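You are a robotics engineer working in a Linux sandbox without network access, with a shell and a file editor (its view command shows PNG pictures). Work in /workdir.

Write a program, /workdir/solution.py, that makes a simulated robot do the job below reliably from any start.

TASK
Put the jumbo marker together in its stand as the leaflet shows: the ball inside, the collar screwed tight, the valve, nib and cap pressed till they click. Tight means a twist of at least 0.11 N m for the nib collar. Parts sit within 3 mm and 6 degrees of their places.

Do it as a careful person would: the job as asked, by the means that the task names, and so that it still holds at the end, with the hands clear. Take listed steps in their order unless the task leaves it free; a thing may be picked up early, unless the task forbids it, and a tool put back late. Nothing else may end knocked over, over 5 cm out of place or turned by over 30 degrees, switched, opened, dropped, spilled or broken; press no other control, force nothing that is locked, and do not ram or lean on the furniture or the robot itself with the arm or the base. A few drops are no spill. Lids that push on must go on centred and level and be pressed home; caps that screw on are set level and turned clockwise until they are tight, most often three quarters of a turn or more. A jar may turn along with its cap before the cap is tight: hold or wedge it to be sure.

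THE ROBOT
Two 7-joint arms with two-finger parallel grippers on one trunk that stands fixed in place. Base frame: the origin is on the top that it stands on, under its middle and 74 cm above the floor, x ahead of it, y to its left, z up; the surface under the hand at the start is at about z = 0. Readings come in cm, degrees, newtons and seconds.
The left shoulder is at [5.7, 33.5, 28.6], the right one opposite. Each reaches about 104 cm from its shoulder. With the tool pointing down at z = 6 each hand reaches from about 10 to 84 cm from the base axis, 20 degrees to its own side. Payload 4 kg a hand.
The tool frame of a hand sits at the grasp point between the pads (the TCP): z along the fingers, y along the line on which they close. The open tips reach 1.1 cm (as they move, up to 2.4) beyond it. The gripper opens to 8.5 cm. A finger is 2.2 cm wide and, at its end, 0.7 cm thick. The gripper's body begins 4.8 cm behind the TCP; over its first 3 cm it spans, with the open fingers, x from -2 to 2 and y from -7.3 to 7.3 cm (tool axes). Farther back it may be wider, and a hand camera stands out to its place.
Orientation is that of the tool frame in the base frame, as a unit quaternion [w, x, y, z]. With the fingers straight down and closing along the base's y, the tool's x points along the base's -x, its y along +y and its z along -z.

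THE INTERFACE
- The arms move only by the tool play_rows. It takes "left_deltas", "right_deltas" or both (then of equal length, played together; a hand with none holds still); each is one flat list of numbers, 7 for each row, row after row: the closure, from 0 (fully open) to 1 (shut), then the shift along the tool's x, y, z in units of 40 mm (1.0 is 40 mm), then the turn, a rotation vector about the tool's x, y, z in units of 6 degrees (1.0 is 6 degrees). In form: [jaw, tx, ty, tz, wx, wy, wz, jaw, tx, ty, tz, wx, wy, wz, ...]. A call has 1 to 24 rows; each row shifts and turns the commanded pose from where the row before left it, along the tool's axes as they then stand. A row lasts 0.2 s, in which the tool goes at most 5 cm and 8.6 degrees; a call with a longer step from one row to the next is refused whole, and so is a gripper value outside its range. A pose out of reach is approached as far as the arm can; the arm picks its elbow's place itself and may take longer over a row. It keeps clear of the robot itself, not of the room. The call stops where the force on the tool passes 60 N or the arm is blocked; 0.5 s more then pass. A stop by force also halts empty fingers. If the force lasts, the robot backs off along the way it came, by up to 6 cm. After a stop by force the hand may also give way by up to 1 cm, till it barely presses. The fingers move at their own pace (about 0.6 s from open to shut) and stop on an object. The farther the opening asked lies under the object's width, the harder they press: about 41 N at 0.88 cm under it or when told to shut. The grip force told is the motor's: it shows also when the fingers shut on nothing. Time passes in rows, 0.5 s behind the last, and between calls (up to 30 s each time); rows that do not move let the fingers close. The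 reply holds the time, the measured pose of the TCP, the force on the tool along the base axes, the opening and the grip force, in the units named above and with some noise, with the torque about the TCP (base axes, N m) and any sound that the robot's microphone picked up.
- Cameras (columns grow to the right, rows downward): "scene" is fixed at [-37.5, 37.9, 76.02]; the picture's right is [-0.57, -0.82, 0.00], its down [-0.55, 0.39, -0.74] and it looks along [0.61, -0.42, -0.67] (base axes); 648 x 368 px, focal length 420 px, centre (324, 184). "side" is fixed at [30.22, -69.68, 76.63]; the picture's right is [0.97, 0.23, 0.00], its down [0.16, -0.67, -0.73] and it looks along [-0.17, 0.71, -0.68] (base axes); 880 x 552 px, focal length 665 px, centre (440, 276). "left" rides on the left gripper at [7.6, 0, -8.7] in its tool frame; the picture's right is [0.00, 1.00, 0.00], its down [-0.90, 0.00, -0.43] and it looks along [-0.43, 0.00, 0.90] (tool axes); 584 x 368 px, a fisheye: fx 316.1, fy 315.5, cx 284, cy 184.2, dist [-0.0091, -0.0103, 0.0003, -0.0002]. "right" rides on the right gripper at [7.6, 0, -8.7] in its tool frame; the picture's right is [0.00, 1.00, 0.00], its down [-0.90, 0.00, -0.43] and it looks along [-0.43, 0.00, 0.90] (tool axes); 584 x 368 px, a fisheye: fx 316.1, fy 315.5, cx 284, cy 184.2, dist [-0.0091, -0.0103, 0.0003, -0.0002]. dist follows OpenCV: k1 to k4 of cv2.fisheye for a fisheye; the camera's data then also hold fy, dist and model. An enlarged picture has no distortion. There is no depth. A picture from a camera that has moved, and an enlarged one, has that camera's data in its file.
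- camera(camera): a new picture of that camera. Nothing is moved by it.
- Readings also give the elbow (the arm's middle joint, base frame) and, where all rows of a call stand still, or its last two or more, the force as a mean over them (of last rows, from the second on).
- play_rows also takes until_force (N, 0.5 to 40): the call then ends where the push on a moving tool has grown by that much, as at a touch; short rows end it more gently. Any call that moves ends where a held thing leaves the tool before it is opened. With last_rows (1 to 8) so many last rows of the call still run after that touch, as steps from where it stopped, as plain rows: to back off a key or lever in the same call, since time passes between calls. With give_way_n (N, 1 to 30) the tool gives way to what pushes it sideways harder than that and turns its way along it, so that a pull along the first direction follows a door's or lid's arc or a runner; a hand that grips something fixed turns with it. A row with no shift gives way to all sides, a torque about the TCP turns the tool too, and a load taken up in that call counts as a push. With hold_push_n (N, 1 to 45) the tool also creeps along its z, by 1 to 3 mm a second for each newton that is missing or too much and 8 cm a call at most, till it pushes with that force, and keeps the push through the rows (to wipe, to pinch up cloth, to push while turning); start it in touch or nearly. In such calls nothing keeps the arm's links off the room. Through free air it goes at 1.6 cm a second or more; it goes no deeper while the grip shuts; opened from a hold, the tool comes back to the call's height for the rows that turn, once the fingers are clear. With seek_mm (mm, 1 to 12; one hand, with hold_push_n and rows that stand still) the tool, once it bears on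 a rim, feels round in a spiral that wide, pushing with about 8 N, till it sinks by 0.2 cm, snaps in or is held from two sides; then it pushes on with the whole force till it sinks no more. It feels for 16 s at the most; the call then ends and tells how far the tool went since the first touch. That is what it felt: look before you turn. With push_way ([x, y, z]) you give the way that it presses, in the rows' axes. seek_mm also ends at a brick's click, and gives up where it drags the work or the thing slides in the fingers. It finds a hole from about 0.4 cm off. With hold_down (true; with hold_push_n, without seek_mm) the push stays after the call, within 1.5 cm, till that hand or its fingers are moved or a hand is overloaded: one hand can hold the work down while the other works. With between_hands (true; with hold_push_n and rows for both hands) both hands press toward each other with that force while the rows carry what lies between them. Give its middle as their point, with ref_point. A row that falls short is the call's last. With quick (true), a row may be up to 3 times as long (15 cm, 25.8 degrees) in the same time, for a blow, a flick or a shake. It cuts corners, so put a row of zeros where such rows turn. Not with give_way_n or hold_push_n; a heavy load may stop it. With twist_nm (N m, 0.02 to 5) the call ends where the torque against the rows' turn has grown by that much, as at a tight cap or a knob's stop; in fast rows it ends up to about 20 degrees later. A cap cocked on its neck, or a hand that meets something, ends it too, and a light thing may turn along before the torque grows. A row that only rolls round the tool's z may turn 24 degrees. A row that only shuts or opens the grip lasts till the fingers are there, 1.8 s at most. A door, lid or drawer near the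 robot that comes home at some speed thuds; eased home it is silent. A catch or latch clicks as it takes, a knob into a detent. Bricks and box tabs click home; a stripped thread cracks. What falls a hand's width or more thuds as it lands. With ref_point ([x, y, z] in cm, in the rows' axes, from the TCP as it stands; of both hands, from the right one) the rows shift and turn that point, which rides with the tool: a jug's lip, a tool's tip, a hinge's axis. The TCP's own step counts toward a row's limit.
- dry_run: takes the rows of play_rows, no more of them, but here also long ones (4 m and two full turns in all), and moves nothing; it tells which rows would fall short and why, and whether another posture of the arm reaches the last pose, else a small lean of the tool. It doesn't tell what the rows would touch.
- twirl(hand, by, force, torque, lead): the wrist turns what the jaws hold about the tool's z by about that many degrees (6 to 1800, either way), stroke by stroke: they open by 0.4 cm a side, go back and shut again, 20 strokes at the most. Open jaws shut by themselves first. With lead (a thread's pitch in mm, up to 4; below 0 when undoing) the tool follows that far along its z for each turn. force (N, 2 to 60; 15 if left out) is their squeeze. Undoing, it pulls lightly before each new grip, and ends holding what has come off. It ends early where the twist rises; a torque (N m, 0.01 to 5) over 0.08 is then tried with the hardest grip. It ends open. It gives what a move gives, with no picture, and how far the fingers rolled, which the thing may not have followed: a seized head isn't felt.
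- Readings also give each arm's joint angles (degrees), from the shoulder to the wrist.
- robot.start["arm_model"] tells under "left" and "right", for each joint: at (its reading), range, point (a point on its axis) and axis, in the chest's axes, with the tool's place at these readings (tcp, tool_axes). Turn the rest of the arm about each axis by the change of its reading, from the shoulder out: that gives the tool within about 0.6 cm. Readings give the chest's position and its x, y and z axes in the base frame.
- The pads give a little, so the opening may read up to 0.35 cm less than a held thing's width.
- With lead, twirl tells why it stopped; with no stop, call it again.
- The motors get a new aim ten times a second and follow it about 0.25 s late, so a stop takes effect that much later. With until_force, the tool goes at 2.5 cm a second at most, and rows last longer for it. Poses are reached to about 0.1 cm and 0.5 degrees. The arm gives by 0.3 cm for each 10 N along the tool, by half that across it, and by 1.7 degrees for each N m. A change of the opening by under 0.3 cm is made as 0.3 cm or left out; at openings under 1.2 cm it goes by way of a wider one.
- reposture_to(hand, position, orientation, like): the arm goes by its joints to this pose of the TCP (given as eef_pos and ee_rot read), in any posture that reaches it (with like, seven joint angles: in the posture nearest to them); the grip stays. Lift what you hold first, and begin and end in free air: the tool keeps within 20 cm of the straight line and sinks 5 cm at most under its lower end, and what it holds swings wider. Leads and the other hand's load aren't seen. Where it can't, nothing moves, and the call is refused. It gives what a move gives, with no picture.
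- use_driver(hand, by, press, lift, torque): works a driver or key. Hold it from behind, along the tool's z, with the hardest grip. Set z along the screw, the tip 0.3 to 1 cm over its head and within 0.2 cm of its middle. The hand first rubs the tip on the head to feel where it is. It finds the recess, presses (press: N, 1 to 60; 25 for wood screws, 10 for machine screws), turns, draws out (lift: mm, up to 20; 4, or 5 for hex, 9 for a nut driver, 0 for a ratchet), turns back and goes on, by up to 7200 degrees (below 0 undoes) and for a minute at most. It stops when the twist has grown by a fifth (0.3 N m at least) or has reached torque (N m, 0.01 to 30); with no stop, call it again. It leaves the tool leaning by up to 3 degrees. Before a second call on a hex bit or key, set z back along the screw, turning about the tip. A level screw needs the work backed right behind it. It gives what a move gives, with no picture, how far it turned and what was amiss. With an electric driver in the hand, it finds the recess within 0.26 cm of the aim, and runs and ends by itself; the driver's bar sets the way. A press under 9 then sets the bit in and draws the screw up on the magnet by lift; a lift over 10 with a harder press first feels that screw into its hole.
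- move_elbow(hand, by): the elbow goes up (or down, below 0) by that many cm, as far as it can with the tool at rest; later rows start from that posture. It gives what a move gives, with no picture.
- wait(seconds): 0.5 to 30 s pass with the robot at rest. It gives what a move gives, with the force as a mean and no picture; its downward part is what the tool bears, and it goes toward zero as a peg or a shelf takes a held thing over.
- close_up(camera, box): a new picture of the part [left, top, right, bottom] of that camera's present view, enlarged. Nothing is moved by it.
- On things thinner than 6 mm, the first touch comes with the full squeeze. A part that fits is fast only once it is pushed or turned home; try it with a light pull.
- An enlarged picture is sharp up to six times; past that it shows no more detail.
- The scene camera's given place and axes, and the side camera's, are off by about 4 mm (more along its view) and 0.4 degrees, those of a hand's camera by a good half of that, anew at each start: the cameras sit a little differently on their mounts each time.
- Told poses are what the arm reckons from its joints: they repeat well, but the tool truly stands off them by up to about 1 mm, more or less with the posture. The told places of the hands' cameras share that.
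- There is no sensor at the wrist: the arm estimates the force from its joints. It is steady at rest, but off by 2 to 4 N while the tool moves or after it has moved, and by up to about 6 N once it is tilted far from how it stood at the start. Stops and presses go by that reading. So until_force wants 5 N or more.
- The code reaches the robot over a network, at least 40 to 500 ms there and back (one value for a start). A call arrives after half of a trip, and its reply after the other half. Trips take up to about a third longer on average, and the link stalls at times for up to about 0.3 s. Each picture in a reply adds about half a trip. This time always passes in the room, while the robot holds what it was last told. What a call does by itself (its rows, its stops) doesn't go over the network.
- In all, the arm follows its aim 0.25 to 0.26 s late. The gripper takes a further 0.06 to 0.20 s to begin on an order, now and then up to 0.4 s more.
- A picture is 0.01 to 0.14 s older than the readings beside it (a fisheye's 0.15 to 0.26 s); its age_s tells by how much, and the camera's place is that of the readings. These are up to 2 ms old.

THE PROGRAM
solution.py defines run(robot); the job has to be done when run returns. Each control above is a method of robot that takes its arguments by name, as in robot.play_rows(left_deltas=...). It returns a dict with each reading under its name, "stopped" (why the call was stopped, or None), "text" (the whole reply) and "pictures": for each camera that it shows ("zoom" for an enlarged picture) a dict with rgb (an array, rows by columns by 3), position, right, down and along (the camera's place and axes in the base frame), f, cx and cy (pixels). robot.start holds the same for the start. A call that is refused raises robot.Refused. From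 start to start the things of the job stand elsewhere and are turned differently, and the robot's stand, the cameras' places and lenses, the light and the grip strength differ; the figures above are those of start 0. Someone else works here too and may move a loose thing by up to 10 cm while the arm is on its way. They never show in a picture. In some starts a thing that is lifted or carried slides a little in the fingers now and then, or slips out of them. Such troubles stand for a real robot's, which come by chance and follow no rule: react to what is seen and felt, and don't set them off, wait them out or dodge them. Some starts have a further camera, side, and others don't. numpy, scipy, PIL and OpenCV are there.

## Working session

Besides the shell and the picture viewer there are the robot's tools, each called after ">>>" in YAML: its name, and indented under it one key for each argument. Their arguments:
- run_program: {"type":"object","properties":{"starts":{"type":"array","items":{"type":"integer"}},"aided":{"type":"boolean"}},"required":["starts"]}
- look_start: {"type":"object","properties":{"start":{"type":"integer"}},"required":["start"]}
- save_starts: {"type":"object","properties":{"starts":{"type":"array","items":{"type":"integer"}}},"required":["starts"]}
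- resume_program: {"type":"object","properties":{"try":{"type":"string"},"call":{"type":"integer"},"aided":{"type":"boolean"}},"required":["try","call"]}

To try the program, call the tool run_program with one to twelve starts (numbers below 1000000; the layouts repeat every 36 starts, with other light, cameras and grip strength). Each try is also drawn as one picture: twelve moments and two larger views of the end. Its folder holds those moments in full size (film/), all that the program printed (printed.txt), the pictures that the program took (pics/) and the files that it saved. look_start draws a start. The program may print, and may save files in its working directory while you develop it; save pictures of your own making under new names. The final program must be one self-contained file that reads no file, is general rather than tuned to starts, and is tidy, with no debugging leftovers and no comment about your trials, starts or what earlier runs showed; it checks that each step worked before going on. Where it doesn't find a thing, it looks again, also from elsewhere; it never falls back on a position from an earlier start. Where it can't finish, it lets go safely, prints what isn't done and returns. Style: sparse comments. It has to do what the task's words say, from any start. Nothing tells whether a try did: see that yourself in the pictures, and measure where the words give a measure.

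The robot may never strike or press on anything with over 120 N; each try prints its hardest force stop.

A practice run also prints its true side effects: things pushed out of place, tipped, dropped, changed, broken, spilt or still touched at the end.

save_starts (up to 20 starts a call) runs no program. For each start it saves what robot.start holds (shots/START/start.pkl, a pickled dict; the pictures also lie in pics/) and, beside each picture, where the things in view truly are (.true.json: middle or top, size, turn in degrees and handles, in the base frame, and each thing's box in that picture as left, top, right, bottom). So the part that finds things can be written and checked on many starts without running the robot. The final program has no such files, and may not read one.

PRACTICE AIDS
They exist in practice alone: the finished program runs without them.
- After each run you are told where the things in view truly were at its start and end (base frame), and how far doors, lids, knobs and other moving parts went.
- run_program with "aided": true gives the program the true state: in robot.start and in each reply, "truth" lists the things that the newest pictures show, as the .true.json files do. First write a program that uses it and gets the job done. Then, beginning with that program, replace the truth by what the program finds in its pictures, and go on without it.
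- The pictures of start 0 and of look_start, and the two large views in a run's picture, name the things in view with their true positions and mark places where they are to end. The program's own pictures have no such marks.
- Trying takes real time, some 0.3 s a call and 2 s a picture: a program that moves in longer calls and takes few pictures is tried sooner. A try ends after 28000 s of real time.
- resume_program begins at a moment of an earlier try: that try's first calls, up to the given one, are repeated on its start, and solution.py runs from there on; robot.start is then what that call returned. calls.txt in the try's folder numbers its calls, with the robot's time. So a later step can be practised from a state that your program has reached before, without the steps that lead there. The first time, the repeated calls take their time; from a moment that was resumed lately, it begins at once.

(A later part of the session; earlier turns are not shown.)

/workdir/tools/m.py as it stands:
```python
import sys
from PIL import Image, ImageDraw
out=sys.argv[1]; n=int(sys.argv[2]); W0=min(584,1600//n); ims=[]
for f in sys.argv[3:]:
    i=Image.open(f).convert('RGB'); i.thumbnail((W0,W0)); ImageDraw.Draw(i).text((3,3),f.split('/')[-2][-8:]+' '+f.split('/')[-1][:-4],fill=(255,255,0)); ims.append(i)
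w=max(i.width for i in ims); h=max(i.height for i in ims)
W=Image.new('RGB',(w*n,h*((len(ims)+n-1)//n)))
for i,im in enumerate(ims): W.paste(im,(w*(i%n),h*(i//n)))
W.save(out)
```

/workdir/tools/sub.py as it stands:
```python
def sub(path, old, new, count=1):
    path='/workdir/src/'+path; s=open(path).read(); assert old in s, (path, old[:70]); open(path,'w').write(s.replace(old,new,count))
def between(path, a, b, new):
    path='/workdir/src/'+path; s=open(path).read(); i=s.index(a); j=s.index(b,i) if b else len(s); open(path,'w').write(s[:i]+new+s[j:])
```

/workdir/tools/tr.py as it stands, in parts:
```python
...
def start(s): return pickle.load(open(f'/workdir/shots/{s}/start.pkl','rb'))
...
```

```bash
cd /workdir && grep -v -E '^  #|^travel|^  route|^  crown' runs/033_start277/log.txt | cut -c1-200 | tail -32; cat runs/033_start277/printed.txt
```

```text
room [19.07  5.72 -4.4 ] 0.76 [40.    9.28 -6.39] 0.54
marker [19.02  5.67  1.2 ] 0.45 [18.96  5.67 11.78] 0.4 ('barrel', [19.0, 5.7, 7.4], 'tilt', 0)
survey cap 2 [19.    5.67 16.05] [0.   0.03 1.  ] 0.75 True ('cap', [19.0, 5.7, 16.1], 'tilt', 0)
witness [-0.31 -0.42 -0.15] 0.23 0.94
pressed cap 21.3 18.31 18.42 heard: snap ('cap', [19.0, 5.7, 15.9], 'tilt', 0)
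calls 36 real 105 cpu 5
[]
```

>>> resume_program:
  try: "032_start277"
  call: 338
  aided: true

```text
start 277: the program ran to its end; ended at 763 s after 34 calls; force stops 0; side effects: none; picture: runs/034_start277/film.png
truly, at the start (base frame, cm): mixing ball middle [27.5, 20.2, 2.9], turned -95.0 degrees; pump valve middle [19.5, 15.6, 2.1], turned 67.0 degrees; nib collar middle [13.2, -3.6, 2.5], turned -78.0 degrees; felt nib middle [11.4, 27.2, 0.6], turned -99.0 degrees; jumbo cap middle [23.1, 13.2, 2.6], turned 74.0 degrees; jumbo marker leaflet middle [49.6, 8.1, 13.3], turned -96.0 degrees; marker barrel middle [19.1, 5.8, 7.4], turned -95.0 degrees; marker parts board middle [23.1, 5.5, 0.6], turned -95.0 degrees; marker stand middle [19.1, 5.8, 3.2], turned -95.0 degrees; parts block middle [22.3, 20.6, 1.8], turned -95.0 degrees
truly, at the end (base frame, cm): nib collar middle [19.0, 5.7, 13.8], turned -146.0 degrees; jumbo cap middle [19.0, 5.7, 16.0], turned -43.0 degrees; gift box middle [46.2, -60.2, 36.6], turned -95.0 degrees; daisy mug middle [43.9, -59.4, 3.7], turned -100.0 degrees; parts block middle [22.3, 20.6, 1.8], turned -95.0 degrees
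[]
```

```bash
cd /workdir && cat src/kin.py; python3 -m pyflakes --version
```

```text
"""Puts the jumbo marker together: ball, valve, collar, nib, cap. Lengths in cm."""
import math
from collections import namedtuple
from contextlib import contextmanager, suppress
from copy import copy
from itertools import product

import cv2
import numpy as np
from scipy.linalg import block_diag
from scipy.spatial.transform import Rotation

LEVEL, UP = np.eye(3)[:2], np.eye(3)[2]
HANDS = ("left", "right")
OTHER = {"left": "right", "right": "left"}
FULL_GAP = 8.53
LENS = np.array([7.6, 0.0, -8.7])
LENS_WAY = np.array([-0.43, 0.0, 0.903])

Goal = namedtuple("Goal", "p r cost onward note posture", defaults=(0.0, (), None, None))


class Trouble(Exception):
    pass


class NoWay(Trouble):
    pass


# ---------------------------------------------------------------- geometry

def unit(v):
    v = np.asarray(v, float)
    return v / np.linalg.norm(v, axis=-1, keepdims=True)


def heading(azimuth, elevation=0.0):
    a, e = math.radians(azimuth), math.radians(elevation)
    return np.array([math.cos(a) * math.cos(e), math.sin(a) * math.cos(e), math.sin(e)])


def azimuth_of(v):
    return math.degrees(math.atan2(v[1], v[0]))


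def angle_between(a, b):
    return math.degrees(math.acos(np.clip(unit(a) @ unit(b), -1, 1)))


def spin(axis, degrees):
    return Rotation.from_rotvec(unit(axis) * math.radians(degrees)).as_matrix()


def swing(a, b):
    """The shortest rotation that takes direction a to direction b."""
    n = np.cross(a, b)
    return spin(n, angle_between(a, b)) if np.linalg.norm(n) > 1e-9 else np.eye(3)


def frame(z, x=None):
    z = unit(z)
    x = np.eye(3)[np.argmin(abs(z))] if x is None else np.asarray(x, float)
    x = unit(x - z * (x @ z))
    return np.column_stack([x, np.cross(z, x), z])


def flat(v):
    return np.array([v[0], v[1], 0.0])


def turns(axis, angles):
    k = np.cross(np.eye(3), axis)
    return np.eye(3) + np.sin(angles)[:, None, None] * k + (1 - np.cos(angles))[:, None, None] * (k @ k)


def wrap(a):
    return (a + np.pi) % (2 * np.pi) - np.pi


# ---------------------------------------------------------------- the robot's shape

def tip_reach(gap):
    return float(np.interp(gap, [0, 3, 5, 7, 8.5], [2.4, 2.38, 2.15, 1.7, 1.1]))


def hand_spheres(gap):
    """Rows of x, y, z, radius in the tool frame."""
    g, tip = gap / 2, tip_reach(gap)
    knuckle = np.interp(gap, [0, 3, 8.5], [5.5, 5.9, 6.4]), np.interp(gap, [0, 3, 8.5], [-6.3, -7.1, -8.9])
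    s = [(x, k * (g + 0.35), tip - 0.35, 0.36) for k in (-1, 1) for x in (-0.75, 0, 0.75)]
    s += [(x, k * (g + y), tip - 0.05, 0.05) for k in (-1, 1) for x in (-1.05, 1.05) for y in (0.05, 0.65)]
    s += [(x, k * (g + 0.68), tip - z, 0.7) for k in (-1, 1) for x in (-0.45, 0.45) for z in (1.25, 2.2, 3.1)]
    for k in (-1, 1):
        s += [(x, k * (g + y), tip - z, 0.95) for x in (-0.55, 0.55) for y, z in ((0.8, 4.4), (2.4, 5.0))]
        s += [(0, k * (knuckle[0] * t + (g + 2.4) * (1 - t)), knuckle[1] * t + (tip - 5) * (1 - t), 1.45)
              for t in (0.35, 0.7, 1)]
        s += [(0, k * (g / 2 + 1.1), -5.6, 2.0), (0, k * 2.2, -7.8, 2.4), (-4.3, k * 0.6, -9.4, 1.7),
              (5.5, k * 2.7, -15.2, 2.3)]
    s += [(0, 0, z, 4.1) for z in (-12.5, -16, -19.5, -23)]
    s += [(-4.3, 0, -11.2, 2.0), (8.0, 0, -9.9, 2.1), (5.0, 0, -11.5, 1.2), (5.5, 0, -15.2, 2.3)]
    return np.array(s, float)


class Arm:
    """Kinematics from the robot's arm model. Joint angles in radians, many postures at once."""

    def __init__(self, model, chest):
        self.limits = np.radians(model["range"])
        self.axes, self.points = unit(model["axis"]), np.array(model["point"]) + chest
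        self.tcp, self.tool = np.array(model["tcp"]) + chest, np.array(model["tool_axes"]).T
        self.tool = Rotation.from_matrix(self.tool).as_matrix()
        p, r, points, axes = self.forward(-np.radians(model["at"])[None])
        self.tcp, self.tool, self.points, self.axes = p[0], r[0], points[0], axes[0]
        self.signs = np.sign([a[1] if i % 2 else a[2] for i, a in enumerate(self.axes)])
        self.foot = flat(self.points[0])
        self.shoulder = self.foot + UP * self.points[1, 2]
        self.upper, self.fore, self.hand = np.diff([*self.points[[1, 3, 5], 2], self.tcp[2]])

    def forward(self, q):
        r, t = np.tile(np.eye(3), (len(q), 1, 1)), np.zeros((len(q), 3))
        points, axes = np.empty((len(q), 7, 3)), np.empty((len(q), 7, 3))
        for i in range(7):
            points[:, i], axes[:, i] = r @ self.points[i] + t, r @ self.axes[i]
            r = r @ turns(self.axes[i], q[:, i])
            t = points[:, i] - r @ self.points[i]
        return r @ self.tcp + t, r @ self.tool, points, axes

    def refine(self, q, p, r, steps=4):
        for step in range(steps + 1):
            at, rot, points, axes = self.forward(q)
            miss = np.hstack([p - at, 30 * Rotation.from_matrix(r @ rot.transpose(0, 2, 1)).as_rotvec()])
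            if step == steps:
                return q, np.linalg.norm(miss, axis=1) < 0.1
            jac = np.concatenate([np.cross(axes, at[:, None] - points), 30 * axes], 2)
            q = q + (jac @ np.linalg.solve(jac.transpose(0, 2, 1) @ jac + 0.05 * np.eye(6), miss[..., None]))[..., 0]

    def postures(self, p, r):
        """Postures that reach a pose, all round the elbow's circle."""
        line = p - r[:, 2] * self.hand - self.shoulder
        d = np.linalg.norm(line)
        bend = (d * d - self.upper ** 2 - self.fore ** 2) / (2 * self.upper * self.fore)
        if not math.cos(self.limits[3, 1]) < bend < 0.97:
            return np.empty((0, 7))
        along = (d * d + self.upper ** 2 - self.fore ** 2) / (2 * d)
        ring, swivel = frame(line, UP + [1e-3, 0, 0]), np.radians(np.arange(-84, 85, 12))[:, None]
        out = np.cos(swivel) * ring[:, 0] + np.sin(swivel) * ring[:, 1]
        upper = unit(along * ring[:, 2] + math.sqrt(self.upper ** 2 - along ** 2) * out)
        hinge = unit(np.cross(upper, line))
        first = np.stack([np.cross(hinge, upper), hinge, upper], 2)
        last = (first @ spin([0, 1, 0], math.degrees(math.acos(bend)))).transpose(0, 2, 1) @ r @ self.tool.T

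        def both_ways(m):
            a = np.stack([np.arctan2(m[:, 1, 2], m[:, 0, 2]), np.arccos(np.clip(m[:, 2, 2], -1, 1)),
                          np.arctan2(m[:, 2, 1], -m[:, 2, 0])], 1)
            return a, a * [1, -1, 1] + [np.pi, 0, np.pi]

        elbow = np.full((len(swivel), 1), math.acos(bend))
        q = np.vstack([np.hstack([a, elbow, b]) for a in both_ways(first) for b in both_ways(last)])
        q = wrap(q * self.signs)
        q = q[self.slack(q) > 0]
        if len(q):
            q, reached = self.refine(q, p, r, 3)
            q = q[reached]
        return q

    def slack(self, q):
        """Degrees left to the nearest joint limit."""
        return np.degrees(np.minimum(q - self.limits[:, 0], self.limits[:, 1] - q).min(1))

    def oddness(self, q):
        """Over 0 where the hand points up or the elbow hangs under the arm, which the robot's own planner shuns."""
        _, r, points, _ = self.forward(q)
        line, elbow = unit(points[:, 5] - points[:, 1]), points[:, 3] - points[:, 1]
        return np.maximum(r[:, 2, 2] - 0.08, -unit(elbow - line * (elbow * line).sum(1, keepdims=True))[:, 2])

    def arched(self, start, goal, lift):
        """Postures from start to goal that take the tool along an arch over the straight line."""
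        t = np.linspace(0, 1, int(abs(goal - start).max() / 0.5) + 4)[1:-1, None]
        q, (a, b) = start + t * (goal - start), self.forward(np.array([start, goal]))[0]
        q, _ = self.refine(q, a + t * (b - a) + UP * lift * np.sin(np.pi * t), self.forward(q)[1], 8)
        return [*np.clip(q, self.limits[:, 0] + 0.06, self.limits[:, 1] - 0.06), goal]

    def column(self):
        found = Obstacles()
        found.capsule(self.foot, self.shoulder, 4.9)
        found.capsule(self.shoulder, self.shoulder, 7.4)
        return found

    def spheres(self, q, tool_spheres):
        p, r, points, _ = self.forward(q)
        joints = points[:, [1, 3, 5]]
        links = [(0, 0.25, 5.3), (0, 0.42, 5.0), (0, 0.6, 5.0), (0, 0.8, 5.6), (1, 0, 7.0), (1, 0.25, 5.5),
                 (1, 0.45, 4.5), (1, 0.65, 4.2), (1, 0.82, 4.8), (1, 1, 5.8)]
        arm = np.stack([joints[:, i] * (1 - t) + joints[:, i + 1] * t for i, t, _ in links], 1)
        hand = p[:, None] + tool_spheres[:, :3] @ r.transpose(0, 2, 1)
        return arm, np.array([link[2] for link in links]), hand


class Obstacles:
    """Boxes, capsules and cylinders to keep clear of."""

    def __init__(self, *others):
        self.boxes = [b for o in others for b in o.boxes]
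        self.capsules = [c for o in others for c in o.capsules]
        self.cylinders = [c for o in others for c in o.cylinders]

    def box(self, centre, axes, half, margin=0.0):
        self.boxes.append((np.asarray(centre, float), axes, np.asarray(half, float), margin))

    def capsule(self, a, b, radius):
        self.capsules.append((np.asarray(a, float), np.asarray(b, float) - a + 1e-6, radius))

    def cylinder(self, a, b, radius):
        self.cylinders.append(((a + b) / 2, unit(b - a), np.linalg.norm(b - a) / 2, radius))

    def distance(self, points):
        shape, points = points.shape[:-1], points.reshape(-1, 3)
        best = np.full(len(points), 1e3)
        for centre, axes, half, margin in self.boxes:
            d = abs((points - centre) @ axes) - half
            out = np.maximum(d, 0)
            inside = np.minimum(np.maximum(np.maximum(d[:, 0], d[:, 1]), d[:, 2]), 0)
            best = np.minimum(best, np.sqrt(np.einsum("ij,ij->i", out, out)) + inside - margin)
        for a, way, radius in self.capsules:
            d = points - a
            d = d - np.clip(d @ way / (way @ way), 0, 1)[:, None] * way
            best = np.minimum(best, np.sqrt(np.einsum("ij,ij->i", d, d)) - radius)
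        for middle, axis, half, radius in self.cylinders:
            d = points - middle
            along = d @ axis
            side, end = np.sqrt(abs(np.einsum("ij,ij->i", d, d) - along ** 2)) - radius, abs(along) - half
            best = np.minimum(best, np.hypot(np.maximum(side, 0), np.maximum(end, 0)) + np.minimum(np.maximum(side, end), 0))
        return best.reshape(shape)

    def clearance(self, centres, radii):
        return (self.distance(centres) - radii).min(-1)

    def passing(self, a, b):
        """How near the straight line from a to b comes."""
        return self.distance(np.linspace(a, b, 40)).min(0)


class Space:
    """Where one arm may go, with a given hand shape, among given obstacles."""

    def __init__(self, arm, obstacles, tool_spheres):
        self.arm, self.obstacles, self.tool_spheres, self.column = arm, obstacles, tool_spheres, arm.column()

    def hand_clearance(self, p, r):
        hand = p[..., None, :] + self.tool_spheres[:, :3] @ np.swapaxes(r, -1, -2)
        return Obstacles(self.obstacles, self.column).clearance(hand, self.tool_spheres[:, 3])

    def arm_clearance(self, q):
        links, radii, hand = self.arm.spheres(q, self.tool_spheres)
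        big = self.tool_spheres[:, 3] > 1.6
        own = np.linalg.norm(hand[:, big, None] - links[:, None, :4], axis=-1)
        own = (own - self.tool_spheres[big, 3, None] - radii[:4]).min((1, 2))
        return np.minimum.reduce([self.obstacles.clearance(links, radii) - 1.0, own,
                                  self.column.clearance(links[:, 5:], radii[5:])])

    def clearance(self, q):
        return np.minimum(self.arm_clearance(q), self.hand_clearance(*self.arm.forward(q)[:2]))

    def postures(self, p, r, onward=()):
        """The clear postures for a pose from which the onward poses are in reach too, and how awkward each is."""
        q = self.arm.postures(p, r)
        if not len(q):
            return q, np.empty(0)
        room, spare = self.arm_clearance(q), self.arm.slack(q)
        for pose in onward:
            then, reached = self.arm.refine(q, *pose)
            room = np.minimum(room, np.where(reached, self.arm_clearance(then), -1))
            spare = np.minimum(spare, self.arm.slack(then))
        cost = np.maximum(0, 6 - room) * 0.5 + np.maximum(0, 20 - spare) * 0.1 + abs(q[:, 0]) * 0.4
        cost += np.maximum(0, 0.3 - abs(q[:, 5])) * 6 + (q[:, 5] < 0) * 1.0 + abs(q[:, 2]) * 0.3
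        cost += np.maximum(0, -self.arm.forward(q)[2][:, 3, 0]) * 0.1 + np.maximum(0, self.arm.oddness(q)) * 10
        good = (room > 0.3) & (spare > 4)
        return q[good], cost[good]

    def ranked(self, goals, start, room=0.5, count=4):
        """The goals that can be reached, each with its best posture and its full cost; the cheapest come first."""
        found = []
        for goal in sorted(goals, key=lambda goal: goal.cost):
            if len(found) >= count and goal.cost + 1.5 > found[0].cost:
                break
            if self.hand_clearance(goal.p, goal.r) > room:
                q, cost = self.postures(goal.p, goal.r, goal.onward)
                if len(q):
                    cost = cost + goal.cost + 0.4 * np.linalg.norm(q - start, axis=1)
                    found.append(goal._replace(cost=cost.min(), posture=q[cost.argmin()]))
                    found.sort(key=lambda goal: goal.cost)
        return found

    def route(self, start, goal, rng, leash, odd, refused):
        """Postures to pass through so that straight moves of the joints stay clear; None if there are none.

        The tool keeps within the leash of the straight line; the arm shuns odder postures and those that were refused.
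        """
        ends, lever, line = np.array([start, goal]), np.array([1, 1, 0.8, 0.9, 0.5, 0.5, 0.2]), Obstacles()
        room, odd = self.clearance(ends) - 0.15, odd + max(0, self.arm.oddness(ends).max())
        line.capsule(*self.arm.forward(ends)[0], leash)

        def apart(a, b):
            return np.linalg.norm((a - b) * lever, axis=-1)

        def free(a, b):
            q = np.linspace(a, b, int(abs((b - a) * lever).sum() / 0.035) + 2)
            need = np.minimum(2, (room + 3 * apart(q[:, None], ends)).min(1))
            if any(apart(q, shunned).min() < min(0.25, 0.9 * apart(start, shunned)) for shunned in refused):
                return False
            return (self.arm.oddness(q).max() < odd and line.distance(self.arm.forward(q)[0]).max() < 0
                    and all((self.clearance(q[::step]) > need[::step]).all() for step in (7, 1)))

        def shortened(path):
            short, i = [], 0
            while i < len(path) - 1:
                i = next(j for j in range(len(path) - 1, i, -1) if j == i + 1 or free(path[i], path[j]))
                short.append(path[i])
            return short

        for path in [goal], *(self.arm.arched(start, goal, lift) for lift in (4, 8, 14)):
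            if all(map(free, [start, *path], path)):
                return shortened([start, *path])
        trees = [[start]], [[goal]]

        def nearest(tree, q):
            return tree[apart(np.array([branch[-1] for branch in tree]), q).argmin()]

        for k in range(900):
            mine, theirs = trees[k % 2], trees[1 - k % 2]
            spread = 0.9 + k / 900
            q = rng.uniform(*np.clip([ends.min(0) - spread, ends.max(0) + spread], *(self.arm.limits + [0.1, -0.1]).T))
            branch = nearest(mine, q)
            q = branch[-1] + (q - branch[-1]) * min(1, rng.uniform(0.1, 0.9) / apart(q, branch[-1]))
            if free(branch[-1], q):
                mine.append(branch + [q])
                rest = nearest(theirs, q)
                if free(q, rest[-1]):
                    return shortened((mine[-1] + rest[::-1])[::1 - 2 * (k % 2)])
        return None
python3.13: No module named pyflakes
```

```bash
cd /workdir && cat > tools/final.py <<'EOF'
# builds the tidy solution.py (no dev code) and lists unused names
import re,ast,collections
text=''.join(open('/workdir/src/%s.py'%n).read() for n in ('kin','vis','cell','plan','job'))
lines=[l for l in text.split('\n') if not re.match(r'\s*(for v in [^:]*: )?(say|snap)\(',l)]
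text='\n'.join(lines).rstrip('\n')+'\n'
assert not re.search(r'\b(say|snap|tru|traceback)\(',text) and 'truth' not in text and 'open(' not in text
tree=ast.parse(text); open('/workdir/solution.py','w').write(text)
used=collections.Counter([n.id for n in ast.walk(tree) if isinstance(n,ast.Name) and isinstance(n.ctx,ast.Load)]+[n.attr for n in ast.walk(tree) if isinstance(n,ast.Attribute) and isinstance(n.ctx,ast.Load)])
for n in ast.walk(tree):
    if isinstance(n,(ast.FunctionDef,ast.ClassDef)) and not used[n.name] and n.name not in('__init__','run'): print('unused def',n.name)
    if isinstance(n,ast.Attribute) and isinstance(n.ctx,ast.Store) and not used[n.attr]: print('unused attr',n.attr)
    if isinstance(n,ast.alias) and not used[n.asname or n.name]: print('unused import',n.name)
    if isinstance(n,ast.FunctionDef):
        loads={m.id for m in ast.walk(n) if isinstance(m,ast.Name) and isinstance(m.ctx,ast.Load)}
        for name in {m.id for m in ast.walk(n) if isinstance(m,ast.Name) and isinstance(m.ctx,ast.Store)}|{a.arg for a in n.args.args}:
            if name not in loads and name not in('_','self'): print('unused local',n.name,name)
for n in tree.body:
    if isinstance(n,ast.Assign):
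        for m in ast.walk(n.targets[0]):
            if isinstance(m,ast.Name) and not used[m.id]: print('unused const',m.id)
print(len(lines),'lines; longest',max(map(len,lines)),'; over 130:',sum(len(l)>130 for l in lines))
EOF
python3 - <<'EOF'
exec(open('/workdir/tools/sub.py').read())
between('kin.py','def azimuth_of','def angle_between','')
EOF
python3 tools/final.py; grep -n azimuth_of -r src tools | head -3
```

```text
1808 lines; longest 138 ; over 130: 12
tools/planchk.py:31:                        out.append('%s %.1f hold %.1f az %.0f z %.2f side %+.0f h %.1f'%(hand,goal.cost,hold.cost,azimuth_of(-hold.r[:,2]),hold.r[2,2],np.sign(hold.r[2,0]),hold.onward[0][0][2]))
```

```bash
cd /workdir && cp solution.py old/final_035.py
```

```text
(no output)
```

>>> run_program:
  starts: [281,282,283,284,285,286,287,288,289,290,291,292]

```text
start 281: the program ran to its end; ended at 715 s after 312 calls; force stops 0; side effects: none; picture: runs/035_start281/film.png
truly, at the start (base frame, cm): mixing ball middle [33.1, 14.2, 2.9], turned -104.0 degrees; pump valve middle [27.5, 23.2, 2.1], turned 131.0 degrees; nib collar middle [19.6, -15.3, 2.5], turned 143.0 degrees; felt nib middle [21.4, 24.4, 1.8], turned -150.0 degrees; jumbo cap middle [31.1, 9.3, 2.6], turned 53.0 degrees; jumbo marker leaflet middle [52.9, -9.4, 13.3], turned -101.0 degrees; marker barrel middle [22.6, 1.3, 7.4], turned -104.0 degrees; marker stand middle [22.6, 1.3, 3.2], turned -104.0 degrees; marker parts board middle [26.5, 0.3, 0.6], turned -104.0 degrees; parts block middle [28.1, 15.4, 1.8], turned -104.0 degrees
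truly, at the end (base frame, cm): pump valve middle [22.7, 1.2, 12.5], turned -80.0 degrees; nib collar middle [22.7, 1.2, 13.8], turned 90.0 degrees; felt nib middle [22.7, 1.2, 16.1], turned 65.0 degrees; jumbo cap middle [22.7, 1.2, 16.0], turned 121.0 degrees; gift box middle [39.4, -68.1, 36.6], turned -104.0 degrees; daisy mug middle [37.2, -66.9, 3.7], turned -109.0 degrees
Mishap: the nib is not where it was.
The marker is put together.

start 282: the program ran to its end; ended at 794 s after 282 calls; force stops 0; side effects: none; picture: runs/035_start282/film.png
truly, at the start (base frame, cm): mixing ball middle [30.8, 19.5, 2.9], turned -104.0 degrees; pump valve middle [5.9, -5.3, 1.0], turned 148.0 degrees; nib collar middle [18.1, -10.4, 2.5], turned 67.0 degrees; felt nib middle [24.3, -2.8, 1.8], turned 133.0 degrees; jumbo cap middle [14.7, -15.3, 2.6], turned -9.0 degrees; marker barrel middle [20.1, 6.8, 7.4], turned -104.0 degrees; jumbo marker leaflet middle [54.2, 2.6, 13.3], turned -106.0 degrees; parts block middle [25.8, 20.8, 1.8], turned -104.0 degrees; marker stand middle [20.1, 6.8, 3.2], turned -104.0 degrees; marker parts board middle [23.9, 5.8, 0.6], turned -104.0 degrees
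truly, at the end (base frame, cm): mixing ball middle [20.1, 6.6, 2.8], turned -105.0 degrees; pump valve middle [20.0, 6.8, 12.5], turned -144.0 degrees; nib collar middle [20.0, 6.8, 13.8], turned 34.0 degrees; felt nib middle [20.0, 6.8, 16.1], turned 58.0 degrees; jumbo cap middle [20.0, 6.8, 16.0], turned 36.0 degrees; parts block middle [25.7, 20.8, 1.8], turned -104.0 degrees
The marker is put together.

start 283: the program ran to its end; ended at 631 s after 281 calls; force stops 0; side effects: none; picture: runs/035_start283/film.png
truly, at the start (base frame, cm): mixing ball middle [23.1, 2.5, 2.9], turned -80.0 degrees; pump valve middle [24.0, -6.6, 2.1], turned -25.0 degrees; nib collar middle [20.3, -34.9, 2.5], turned 95.0 degrees; felt nib middle [26.9, -21.9, 1.8], turned -104.0 degrees; jumbo cap middle [26.1, -35.1, 2.6], turned -133.0 degrees; jumbo marker leaflet middle [47.4, 3.4, 13.3], turned -85.0 degrees; gift box middle [61.5, -70.4, 36.6], turned -80.0 degrees; marker barrel middle [18.5, -13.5, 7.4], turned -80.0 degrees; marker parts board middle [22.5, -12.8, 0.6], turned -80.0 degrees; window handle middle [66.7, 3.7, 68.7], turned to 0.0 degrees (shut 0.0, open 90.0); marker stand middle [18.5, -13.5, 3.2], turned -80.0 degrees; parts block middle [17.9, 1.6, 1.8], turned -80.0 degrees
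truly, at the end (base frame, cm): mixing ball middle [18.4, -13.6, 2.8], turned -81.0 degrees; pump valve middle [18.5, -13.5, 12.5], turned -20.0 degrees; nib collar middle [18.5, -13.5, 13.8], turned -158.0 degrees; felt nib middle [18.5, -13.5, 16.1], turned 63.0 degrees; jumbo cap middle [18.5, -13.5, 16.0], turned 57.0 degrees; gift box middle [61.5, -70.4, 36.6], turned -80.0 degrees; jumbo marker leaflet middle [47.4, 3.4, 13.3], turned -85.0 degrees
truly, parts that move: window handle turns from 0 (shut) to 90 (open) degrees: 0 at the start, 0 to 0 on the way, 0 at the end; window sash turns from 0 (shut) to 80 (open) degrees: 0 at the start, 0 to 0 on the way, 0 at the end
The marker is put together.

start 284: the program ran to its end; ended at 599 s after 269 calls; force stops 0; side effects: none; picture: runs/035_start284/film.png
truly, at the start (base frame, cm): mixing ball middle [26.9, 19.2, 2.9], turned -89.0 degrees; pump valve middle [12.9, 31.5, 1.0], turned 92.0 degrees; nib collar middle [13.2, -9.5, 2.5], turned -79.0 degrees; felt nib middle [20.1, -4.2, 1.8], turned 149.0 degrees; jumbo cap middle [20.3, -17.2, 2.6], turned 78.0 degrees; jumbo marker leaflet middle [52.2, 2.4, 13.3], turned -90.0 degrees; marker barrel middle [19.9, 4.1, 7.4], turned -89.0 degrees; marker stand middle [19.9, 4.1, 3.2], turned -89.0 degrees; marker parts board middle [23.9, 4.1, 0.6], turned -89.0 degrees; parts block middle [21.7, 19.1, 1.8], turned -89.0 degrees
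truly, at the end (base frame, cm): mixing ball middle [19.7, 3.9, 2.8], turned -81.0 degrees; pump valve middle [19.9, 4.0, 12.5], turned 47.0 degrees; nib collar middle [19.9, 4.0, 13.8], turned 67.0 degrees; felt nib middle [19.9, 4.0, 16.1], turned 72.0 degrees; jumbo cap middle [19.9, 4.0, 16.0], turned 64.0 degrees; gift box middle [53.3, -59.0, 36.6], turned -89.0 degrees; parts block middle [21.6, 19.1, 1.8], turned -89.0 degrees
The marker is put together.

start 285: the program ran to its end; ended at 690 s after 267 calls; force stops 0; side effects: none; picture: runs/035_start285/film.png
truly, at the start (base frame, cm): mixing ball middle [27.1, 9.6, 2.9], turned -99.0 degrees; pump valve middle [14.7, 21.4, 1.6], turned 84.0 degrees; nib collar middle [8.3, -19.8, 2.5], turned -30.0 degrees; felt nib middle [24.3, 1.5, 1.8], turned -138.0 degrees; jumbo cap middle [20.7, -12.0, 2.6], turned 117.0 degrees; jumbo marker leaflet middle [49.7, -12.5, 13.3], turned -102.0 degrees; marker barrel middle [17.7, -4.1, 7.4], turned -99.0 degrees; parts block middle [22.0, 10.4, 1.8], turned -99.0 degrees; marker parts board middle [21.7, -4.8, 0.6], turned -99.0 degrees; marker stand middle [17.7, -4.1, 3.2], turned -99.0 degrees
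truly, at the end (base frame, cm): mixing ball middle [17.6, -4.2, 2.8], turned -131.0 degrees; pump valve middle [17.7, -4.1, 12.5], turned -27.0 degrees; nib collar middle [17.7, -4.1, 13.8], turned 75.0 degrees; felt nib middle [17.7, -4.1, 16.1], turned 63.0 degrees; jumbo cap middle [17.7, -4.1, 16.0], turned 33.0 degrees; gift box middle [40.2, -71.9, 36.6], turned -99.0 degrees; jumbo marker leaflet middle [49.7, -12.5, 13.3], turned -102.0 degrees; parts block middle [22.0, 10.4, 1.8], turned -99.0 degrees
The marker is put together.

start 286: the program ran to its end; ended at 757 s after 282 calls; force stops 0; side effects: none; picture: runs/035_start286/film.png
truly, at the start (base frame, cm): mixing ball middle [23.9, 19.5, 2.9], turned -84.0 degrees; pump valve middle [5.3, 21.8, 0.9], turned -145.0 degrees; nib collar middle [19.5, -7.6, 2.5], turned -113.0 degrees; felt nib middle [18.1, 13.6, 1.8], turned -92.0 degrees; jumbo cap middle [27.5, -19.1, 2.6], turned 178.0 degrees; jumbo marker leaflet middle [49.7, 14.0, 13.3], turned -91.0 degrees; marker barrel middle [18.4, 3.8, 7.4], turned -84.0 degrees; marker parts board middle [22.4, 4.2, 0.6], turned -84.0 degrees; marker stand middle [18.4, 3.8, 3.2], turned -84.0 degrees; parts block middle [18.8, 18.9, 1.8], turned -84.0 degrees
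truly, at the end (base frame, cm): mixing ball middle [18.2, 3.9, 2.8], turned -92.0 degrees; pump valve middle [18.3, 3.7, 12.5], turned -157.0 degrees; nib collar middle [18.3, 3.7, 13.8], turned 40.0 degrees; felt nib middle [18.3, 3.7, 16.1], turned -59.0 degrees; jumbo cap middle [18.3, 3.7, 16.0], turned -63.0 degrees; gift box middle [57.6, -55.8, 36.6], turned -84.0 degrees; jumbo marker leaflet middle [49.7, 14.0, 13.3], turned -91.0 degrees
truly, parts that move: window sash turns from 0 (shut) to 80 (open) degrees: 0 at the start, 0 to 0 on the way, 0 at the end
The marker is put together.

start 287: the program ran to its end; ended at 642 s after 289 calls; force stops 0; side effects: none; picture: runs/035_start287/film.png
truly, at the start (base frame, cm): mixing ball middle [28.2, 13.4, 2.9], turned -99.0 degrees; pump valve middle [19.4, -9.4, 2.1], turned -135.0 degrees; nib collar middle [18.7, 7.3, 2.5], turned -172.0 degrees; felt nib middle [25.4, 18.3, 1.8], turned 91.0 degrees; jumbo cap middle [13.1, -20.9, 2.6], turned -15.0 degrees; jumbo marker leaflet middle [50.5, -6.8, 13.3], turned -103.0 degrees; parts block middle [23.1, 14.2, 1.8], turned -99.0 degrees; marker barrel middle [18.8, -0.3, 7.4], turned -99.0 degrees; marker parts board middle [22.8, -0.9, 0.6], turned -99.0 degrees; marker stand middle [18.8, -0.3, 3.2], turned -99.0 degrees
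truly, at the end (base frame, cm): mixing ball middle [18.9, -0.5, 2.8], turned -86.0 degrees; pump valve middle [18.8, -0.4, 12.5], turned 36.0 degrees; nib collar middle [18.8, -0.4, 13.8], turned 77.0 degrees; felt nib middle [18.8, -0.4, 16.1], turned 57.0 degrees; jumbo cap middle [18.8, -0.4, 16.0], turned 112.0 degrees; gift box middle [41.3, -68.1, 36.6], turned -99.0 degrees; parts block middle [23.1, 14.2, 1.8], turned -99.0 degrees
Mishap: the nib slipped out of the fingers.
The marker is put together.

start 288: the program ran to its end; ended at 814 s after 362 calls; force stops 0; side effects: none; picture: runs/035_start288/film.png
truly, at the start (base frame, cm): mixing ball middle [21.6, 20.5, 2.9], turned -78.0 degrees; pump valve middle [3.1, 21.9, 1.0], turned -25.0 degrees; nib collar middle [14.3, -11.6, 2.5], turned 82.0 degrees; felt nib middle [15.7, 15.6, 1.8], turned -98.0 degrees; jumbo cap middle [28.8, -26.8, 1.4], turned 89.0 degrees; jumbo marker leaflet middle [50.3, 15.8, 13.3], turned -77.0 degrees; parts block middle [16.6, 19.4, 1.8], turned -78.0 degrees; marker barrel middle [17.8, 4.3, 7.4], turned -78.0 degrees; marker parts board middle [21.7, 5.2, 0.6], turned -78.0 degrees; marker stand middle [17.8, 4.3, 3.2], turned -78.0 degrees; window handle middle [65.2, 23.6, 68.7], turned to 0.0 degrees (shut 0.0, open 90.0)
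truly, at the end (base frame, cm): pump valve middle [17.9, 4.2, 12.5], turned -144.0 degrees; nib collar middle [17.9, 4.2, 13.8], turned -53.0 degrees; felt nib middle [17.9, 4.2, 16.1], turned 89.0 degrees; jumbo cap middle [17.9, 4.2, 16.0], turned 159.0 degrees; gift box middle [63.2, -50.7, 36.6], turned -78.0 degrees; jumbo marker leaflet middle [50.3, 15.8, 13.3], turned -77.0 degrees; daisy mug middle [60.8, -50.6, 3.7], turned -83.0 degrees
truly, parts that move: window handle turns from 0 (shut) to 90 (open) degrees: 0 at the start, 0 to 0 on the way, 0 at the end; window sash turns from 0 (shut) to 80 (open) degrees: 0 at the start, 0 to 0 on the way, 0 at the end
Mishap: the nib is not where it was.
Mishap: the cap slipped out of the fingers.
Mishap: the left arm was stopped on its way.
The marker is put together.

start 289: the program ran to its end; ended at 613 s after 282 calls; force stops 0; side effects: none; picture: runs/035_start289/film.png
truly, at the start (base frame, cm): mixing ball middle [28.2, 16.0, 2.9], turned -94.0 degrees; pump valve middle [24.8, 21.1, 2.1], turned 124.0 degrees; nib collar middle [9.1, -12.4, 1.3], turned 134.0 degrees; felt nib middle [16.1, 25.8, 1.8], turned -143.0 degrees; jumbo cap middle [22.8, -20.7, 2.6], turned -106.0 degrees; jumbo marker leaflet middle [50.9, 4.1, 13.3], turned -86.0 degrees; marker barrel middle [20.0, 1.5, 7.4], turned -94.0 degrees; marker parts board middle [24.0, 1.2, 0.6], turned -94.0 degrees; marker stand middle [20.0, 1.5, 3.2], turned -94.0 degrees; parts block middle [23.0, 16.3, 1.8], turned -94.0 degrees
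truly, at the end (base frame, cm): mixing ball middle [19.8, 1.4, 2.8], turned -86.0 degrees; pump valve middle [20.0, 1.4, 12.5], turned -80.0 degrees; nib collar middle [20.0, 1.4, 13.8], turned -23.0 degrees; felt nib middle [20.0, 1.4, 16.1], turned -84.0 degrees; jumbo cap middle [20.0, 1.4, 16.0], turned -2.0 degrees; gift box middle [48.3, -64.0, 36.6], turned -94.0 degrees
The marker is put together.

start 290: the program ran to its end; ended at 623 s after 259 calls; force stops 0; side effects: none; picture: runs/035_start290/film.png
truly, at the start (base frame, cm): mixing ball middle [28.0, 13.7, 2.9], turned -98.0 degrees; pump valve middle [19.3, -7.7, 2.1], turned -150.0 degrees; nib collar middle [13.6, -17.3, 2.5], turned -109.0 degrees; felt nib middle [24.8, -3.6, 1.8], turned -178.0 degrees; jumbo cap middle [20.8, -12.7, 2.6], turned 63.0 degrees; jumbo marker leaflet middle [50.2, -2.4, 13.3], turned -107.0 degrees; window handle middle [69.9, 1.3, 68.7], turned to 0.0 degrees (shut 0.0, open 90.0); gift box middle [42.1, -67.6, 36.6], turned -98.0 degrees
truly, at the end (base frame, cm): mixing ball middle [18.9, 0.0, 2.8], turned -83.0 degrees; pump valve middle [18.8, -0.1, 12.5], turned 65.0 degrees; nib collar middle [18.8, -0.1, 13.8], turned 19.0 degrees; felt nib middle [18.8, -0.1, 16.1], turned 63.0 degrees; jumbo cap middle [18.8, -0.1, 16.0], turned 20.0 degrees; gift box middle [42.1, -67.6, 36.6], turned -98.0 degrees; parts block middle [22.8, 14.4, 1.8], turned -98.0 degrees; daisy mug middle [39.7, -66.7, 3.7], turned -103.0 degrees
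truly, parts that move: window handle turns from 0 (shut) to 90 (open) degrees: 0 at the start, 0 to 0 on the way, 0 at the end
The marker is put together.

start 291: the program ran to its end; ended at 594 s after 257 calls; force stops 0; side effects: none; picture: runs/035_start291/film.png
truly, at the start (base frame, cm): mixing ball middle [21.2, 16.7, 2.9], turned -85.0 degrees; pump valve middle [22.8, -9.2, 2.1], turned -24.0 degrees; nib collar middle [15.8, -6.8, 2.5], turned 158.0 degrees; felt nib middle [22.5, -5.2, 1.8], turned 146.0 degrees; jumbo cap middle [28.4, -21.3, 2.6], turned 152.0 degrees; gift box middle [53.4, -59.2, 36.6], turned -85.0 degrees; jumbo marker leaflet middle [48.6, 9.2, 13.3], turned -85.0 degrees; marker barrel middle [15.4, 1.1, 7.4], turned -85.0 degrees; window handle middle [64.7, 14.3, 68.7], turned to 0.0 degrees (shut 0.0, open 90.0); parts block middle [16.0, 16.3, 1.8], turned -85.0 degrees; marker parts board middle [19.3, 1.5, 0.6], turned -85.0 degrees; marker stand middle [15.4, 1.1, 3.2], turned -85.0 degrees
truly, at the end (base frame, cm): mixing ball middle [15.3, 1.0, 2.8], turned 179.0 degrees; pump valve middle [15.3, 1.1, 12.5], turned -60.0 degrees; nib collar middle [15.3, 1.1, 13.8], turned -122.0 degrees; felt nib middle [15.3, 1.1, 16.1], turned -61.0 degrees; jumbo cap middle [15.3, 1.1, 16.0], turned 62.0 degrees; gift box middle [53.4, -59.2, 36.6], turned -85.0 degrees; parts block middle [16.0, 16.3, 1.8], turned -85.0 degrees
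truly, parts that move: window handle turns from 0 (shut) to 90 (open) degrees: 0 at the start, 0 to 0 on the way, 0 at the end; window sash turns from 0 (shut) to 80 (open) degrees: 0 at the start, 0 to 0 on the way, 0 at the end
The marker is put together.

start 292: the program ran to its end; ended at 587 s after 256 calls; force stops 0; side effects: none; picture: runs/035_start292/film.png
truly, at the start (base frame, cm): mixing ball middle [29.2, 22.0, 2.9], turned -94.0 degrees; pump valve middle [14.5, -2.7, 2.1], turned -6.0 degrees; nib collar middle [22.2, 14.9, 2.5], turned -71.0 degrees; felt nib middle [18.9, -2.2, 1.8], turned 132.0 degrees; jumbo cap middle [23.5, -13.6, 2.6], turned -49.0 degrees; jumbo marker leaflet middle [52.1, -4.8, 13.3], turned -89.0 degrees; parts block middle [24.0, 22.3, 1.8], turned -94.0 degrees; marker barrel middle [21.0, 7.5, 7.4], turned -94.0 degrees; marker parts board middle [25.0, 7.2, 0.6], turned -94.0 degrees; window handle middle [71.8, 13.0, 68.7], turned to 0.0 degrees (shut 0.0, open 90.0)
truly, at the end (base frame, cm): mixing ball middle [20.9, 7.5, 2.8], turned -85.0 degrees; pump valve middle [21.1, 7.3, 12.5], turned 64.0 degrees; nib collar middle [21.1, 7.3, 13.8], turned 66.0 degrees; felt nib middle [21.1, 7.3, 16.1], turned 60.0 degrees; jumbo cap middle [21.1, 7.3, 16.0], turned 32.0 degrees; gift box middle [49.6, -57.9, 36.6], turned -94.0 degrees
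truly, parts that move: window handle turns from 0 (shut) to 90 (open) degrees: 0 at the start, 0 to 0 on the way, 0 at the end
The marker is put together.
```

```bash
cd /workdir; ls runs/035_start288 runs/035_start288/film; ls runs/035_start288/pics | wc -l; sed -n '225,362p' runs/035_start288/calls.txt | awk '{printf "%s:%s:%s ", $1,$2,substr($4,1,4); if (NF>4) print $0}' | cut -c1-3000; ls runs/035_start288/pics/*.png | head -24 | xargs -n1 basename | tr '\n' ' '
```

```text
runs/035_start288:
calls.txt
film
film.png
pics
printed.txt
solution.py

runs/035_start288/film:
00_0s.png
01_23s.png
02_65s.png
03_90s.png
04_118s.png
05_170s.png
06_215s.png
07_303s.png
08_435s.png
09_540s.png
10_750s.png
11_814s.png
156
225:540.2:repo 226:543.0:repo 227:543.1:clos 228:546.6:repo 229:546.7:clos 230:549.2:play 231:552.0:repo 232:554.8:repo 233:557.5:repo 234:557.7:clos 235:558.6:play 236:563.2:play 237:564.5:play 238:566.5:play 239:570.0:repo 240:572.6:repo 241:575.2:repo 242:576.8:repo 243:579.0:repo 244:580.7:repo 245:580.9:clos 246:586.8:repo 247:591.4:repo 248:593.4:repo 249:595.4:repo 250:595.5:clos 251:596.9:play 252:597.7:play 253:598.5:play 254:598.7:clos 255:604.2:play 256:605.3:play 257:606.9:play 258:608.6:play 259:608.7:clos 260:610.4:play 261:613.6:repo 262:616.1:repo 263:618.7:repo 264:621.1:repo 265:623.4:repo 266:626.2:repo 267:628.5:repo 268:632.5:repo 269:635.8:repo 270:637.4:play 271:638.6:play 272:639.9:play 273:641.1:play 274:642.4:play 275:643.6:play 276:644.9:play 277:645.9:play 278:647.4:play 279:651.5:repo 280:655.5:repo 281:655.7:clos 282:658.4:repo 283:660.8:repo 284:663.1:repo 285:665.5:repo 286:667.7:repo 287:667.8:clos 288:673.8:play 289:676.6:repo 290:678.9:repo 291:681.1:repo 292:683.2:repo 293:685.3:repo 294:687.6:repo 295:689.9:repo 296:690.0:clos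 297:691.0:play 298:695.6:play 299:696.8:play 300:698.9:play 301:701.0:repo 302:701.8:repo 303:704.2:repo 304:706.5:repo 305:708.4:repo 306:711.0:repo 307:713.6:repo 308:715.0:play 309:717.4:repo 310:717.5:came 311:717.8:came 312:718.3:clos 313:718.5:clos 314:718.8:clos 315:719.0:clos 316:722.1:repo 317:724.5:repo 318:724.7:clos 319:727.1:repo 320:727.2:clos 321:732.4:play 322:735.2:repo 323:736.8:repo 324:736.9:clos 325:737.9:play 326:742.7:play 327:743.9:play 328:746.0:play 329:749.5:repo 330:752.9:repo 331:754.8:repo 332:757.7:repo 333:760.1:repo 334:762.7:repo 335:762.8:clos 336:766.4:repo 337:769.4:repo 338:769.5:clos 339:770.8:play 340:770.9:clos 341:776.4:play 342:781.9:play 343:783.7:play 344:784.8:play 345:786.4:play 346:786.5:clos 347:788.1:play 348:790.5:repo 349:793.0:repo 350:795.4:repo 351:797.0:play 352:798.3:play 353:799.5:play 354:800.8:play 355:802.0:play 356:803.2:play 357:804.5:play 358:805.7:play 359:806.8:play 360:809.8:repo 361:812.6:repo 362:813.6:repo 
000_left.png 000_right.png 000_scene.png 000_side.png 005_left.png 006_right.png 007_zoom.png 008_zoom.png 009_zoom.png 010_zoom.png 011_zoom.png 012_zoom.png 013_zoom.png 015_zoom.png 016_zoom.png 017_zoom.png 018_zoom.png 019_zoom.png 027_zoom.png 035_zoom.png 036_zoom.png 045_zoom.png 052_zoom.png 060_zoom.png 
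```

View /workdir/runs/035_start288/film.png

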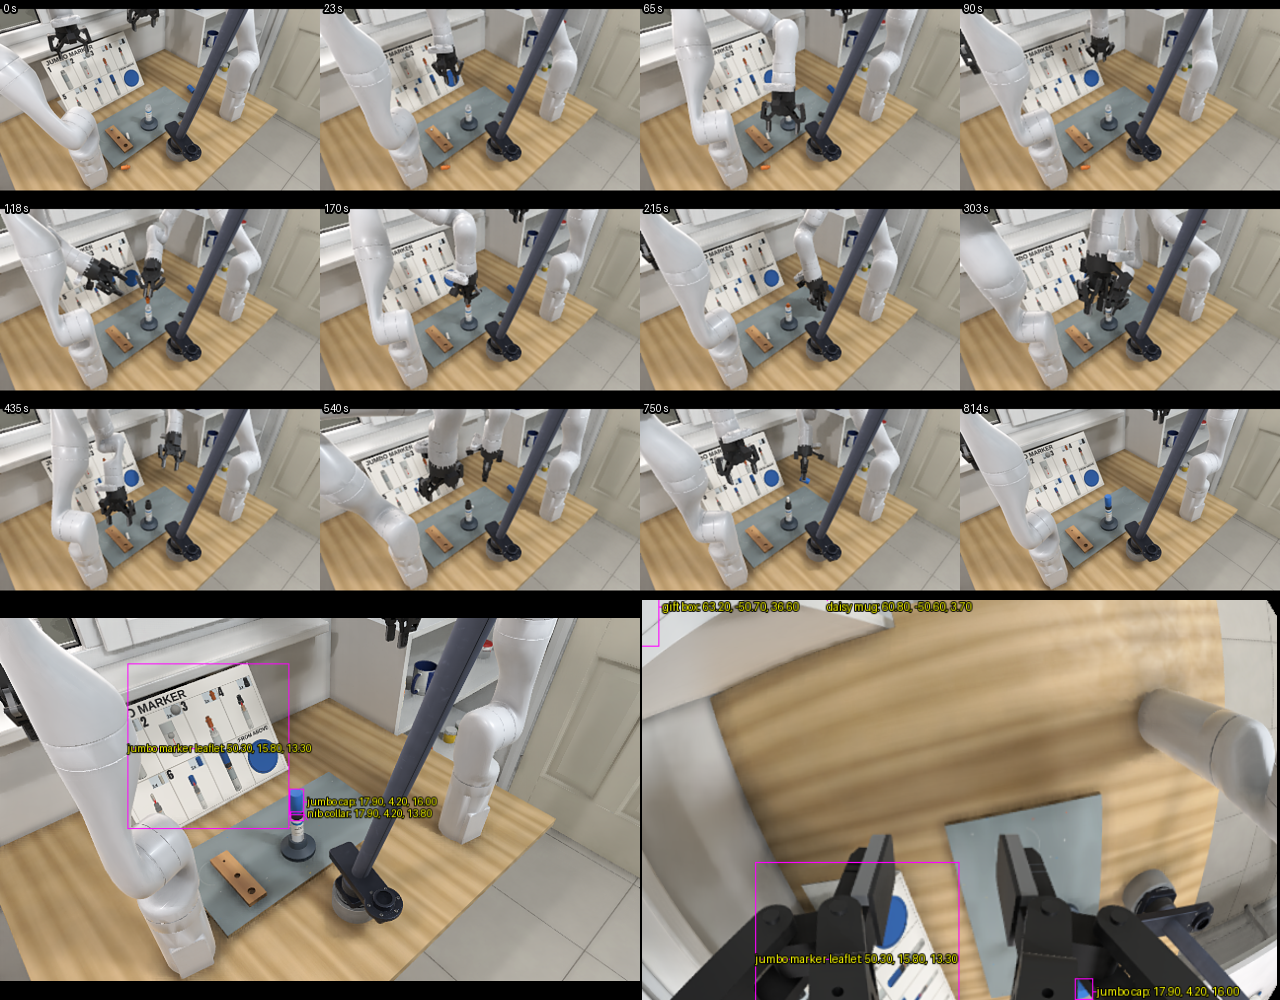

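```bash
cd /workdir && cat > solution.py <<'EOF'
def run(robot):
    print(robot.start["stopped"]); print(robot.start["text"][:1500])
EOF
python3 - <<'EOF'
import glob,subprocess
fs=[]
for d in sorted(glob.glob('/workdir/runs/035_*')):
    L=[l.split() for l in open(d+'/calls.txt')]
    # the look into the barrel: first lone close-up after the pair taken with the ball in hand
    idx=[i for i in range(1,len(L)-1) if L[i][3]=='close_up' and L[i-1][3]=='close_up' and L[i+1][3]=='play_rows' and L[i-2][3]=='reposture_to']
    j=next(i for i in range(idx[0]+1,len(L)) if L[i][3]=='close_up')
    fs.append('%s/pics/%03d_zoom.png'%(d,int(L[j][0])))
subprocess.run(['python3','tools/m.py','/tmp/a.png','6']+fs)
EOF
```

```text
Traceback (most recent call last):
  File "/workdir/tools/m.py", line 5, in <module>
    i=Image.open(f).convert('RGB'); i.thumbnail((W0,W0)); ImageDraw.Draw(i).text((3,3),f.split('/')[-2][-8:]+' '+f.split('/')[-1][:-4],fill=(255,255,0)); ims.append(i)
      ~~~~~~~~~~^^^
FileNotFoundError: [Errno 2] No such file or directory: '/workdir/runs/035_start281/pics/040_zoom.png'
```

View /tmp/a.png

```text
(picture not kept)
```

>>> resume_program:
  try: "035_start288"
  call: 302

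```text
start 288: the program ran to its end; ended at 702 s after 0 calls; force stops 0; side effects: none; picture: runs/036_start288/film.png
truly, at the start (base frame, cm): mixing ball middle [21.6, 20.5, 2.9], turned -78.0 degrees; pump valve middle [3.1, 21.9, 1.0], turned -25.0 degrees; nib collar middle [14.3, -11.6, 2.5], turned 82.0 degrees; felt nib middle [15.7, 15.6, 1.8], turned -98.0 degrees; jumbo cap middle [28.8, -26.8, 1.4], turned 89.0 degrees; jumbo marker leaflet middle [50.3, 15.8, 13.3], turned -77.0 degrees; parts block middle [16.6, 19.4, 1.8], turned -78.0 degrees; marker barrel middle [17.8, 4.3, 7.4], turned -78.0 degrees; marker parts board middle [21.7, 5.2, 0.6], turned -78.0 degrees; marker stand middle [17.8, 4.3, 3.2], turned -78.0 degrees; window handle middle [65.2, 23.6, 68.7], turned to 0.0 degrees (shut 0.0, open 90.0)
truly, at the end (base frame, cm): mixing ball middle [17.7, 4.4, 2.8], turned -99.0 degrees; pump valve middle [17.9, 4.2, 12.5], turned -144.0 degrees; nib collar middle [17.9, 4.2, 13.8], turned -53.0 degrees; felt nib middle [17.9, 4.2, 16.1], turned 89.0 degrees; jumbo cap middle [42.3, -29.3, 1.4], turned 97.0 degrees; daisy mug middle [60.8, -50.6, 3.7], turned -83.0 degrees; marker barrel middle [17.9, 4.2, 7.4], turned -79.0 degrees; marker parts board middle [21.7, 5.2, 0.6], turned -78.0 degrees; marker stand middle [17.8, 4.3, 3.2], turned -78.0 degrees; gift box middle [63.2, -50.7, 36.6], turned -78.0 degrees
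truly, parts that move: window handle turns from 0 (shut) to 90 (open) degrees: 0 at the start, 0 to 0 on the way, 0 at the end; window sash turns from 0 (shut) to 80 (open) degrees: 0 at the start, 0 to 0 on the way, 0 at the end
stopped (left hand): the held thing left the tool; the commanded pose is now the measured one
time_s: 701.8
left_eef_pos: [35.08, -29.2, 9.69]
left_ee_rot: [0.061, -0.047, 0.989, -0.124]
left_contact_force: [0.7, 0.4, 1.0]
left_moment: [-0.18, 0.09, -0.09]
left_finger_gap: 0.0
left_grip_force: 28.3
left_joint angles: [64.1, 51.4, -2.7, 68.1, 4.8, 44.9, 106.2]
left_elbow: [20.9, 3.68, 54.9]
right_eef_pos: [17.05, -52.05, 36.04]
right_ee_rot: [-0.001, -0.001, 1.0, 0.002]
right_contact_force: [1.6, -0.5, -4.2]
right_moment: [0.15, 0.18, -0.06]
right_finger_gap: 8.53
right_grip_force: 0.0
right_joint angles: [-27.6, -14.9, 23.4, 108.1, 5.8, 85.8, -130.0]
right_elbow: [-3.59, -28.61, 69.3]
chest position: [0.01, -0.01, 28.59]
chest axes: [[1.0, 0.0, 0.0], [0.0, 1.0, 0.0], [0.0, 0.0, 1.0]]
stopped (left hand): the held thing left the tool; the commanded pose is now the measured one
```

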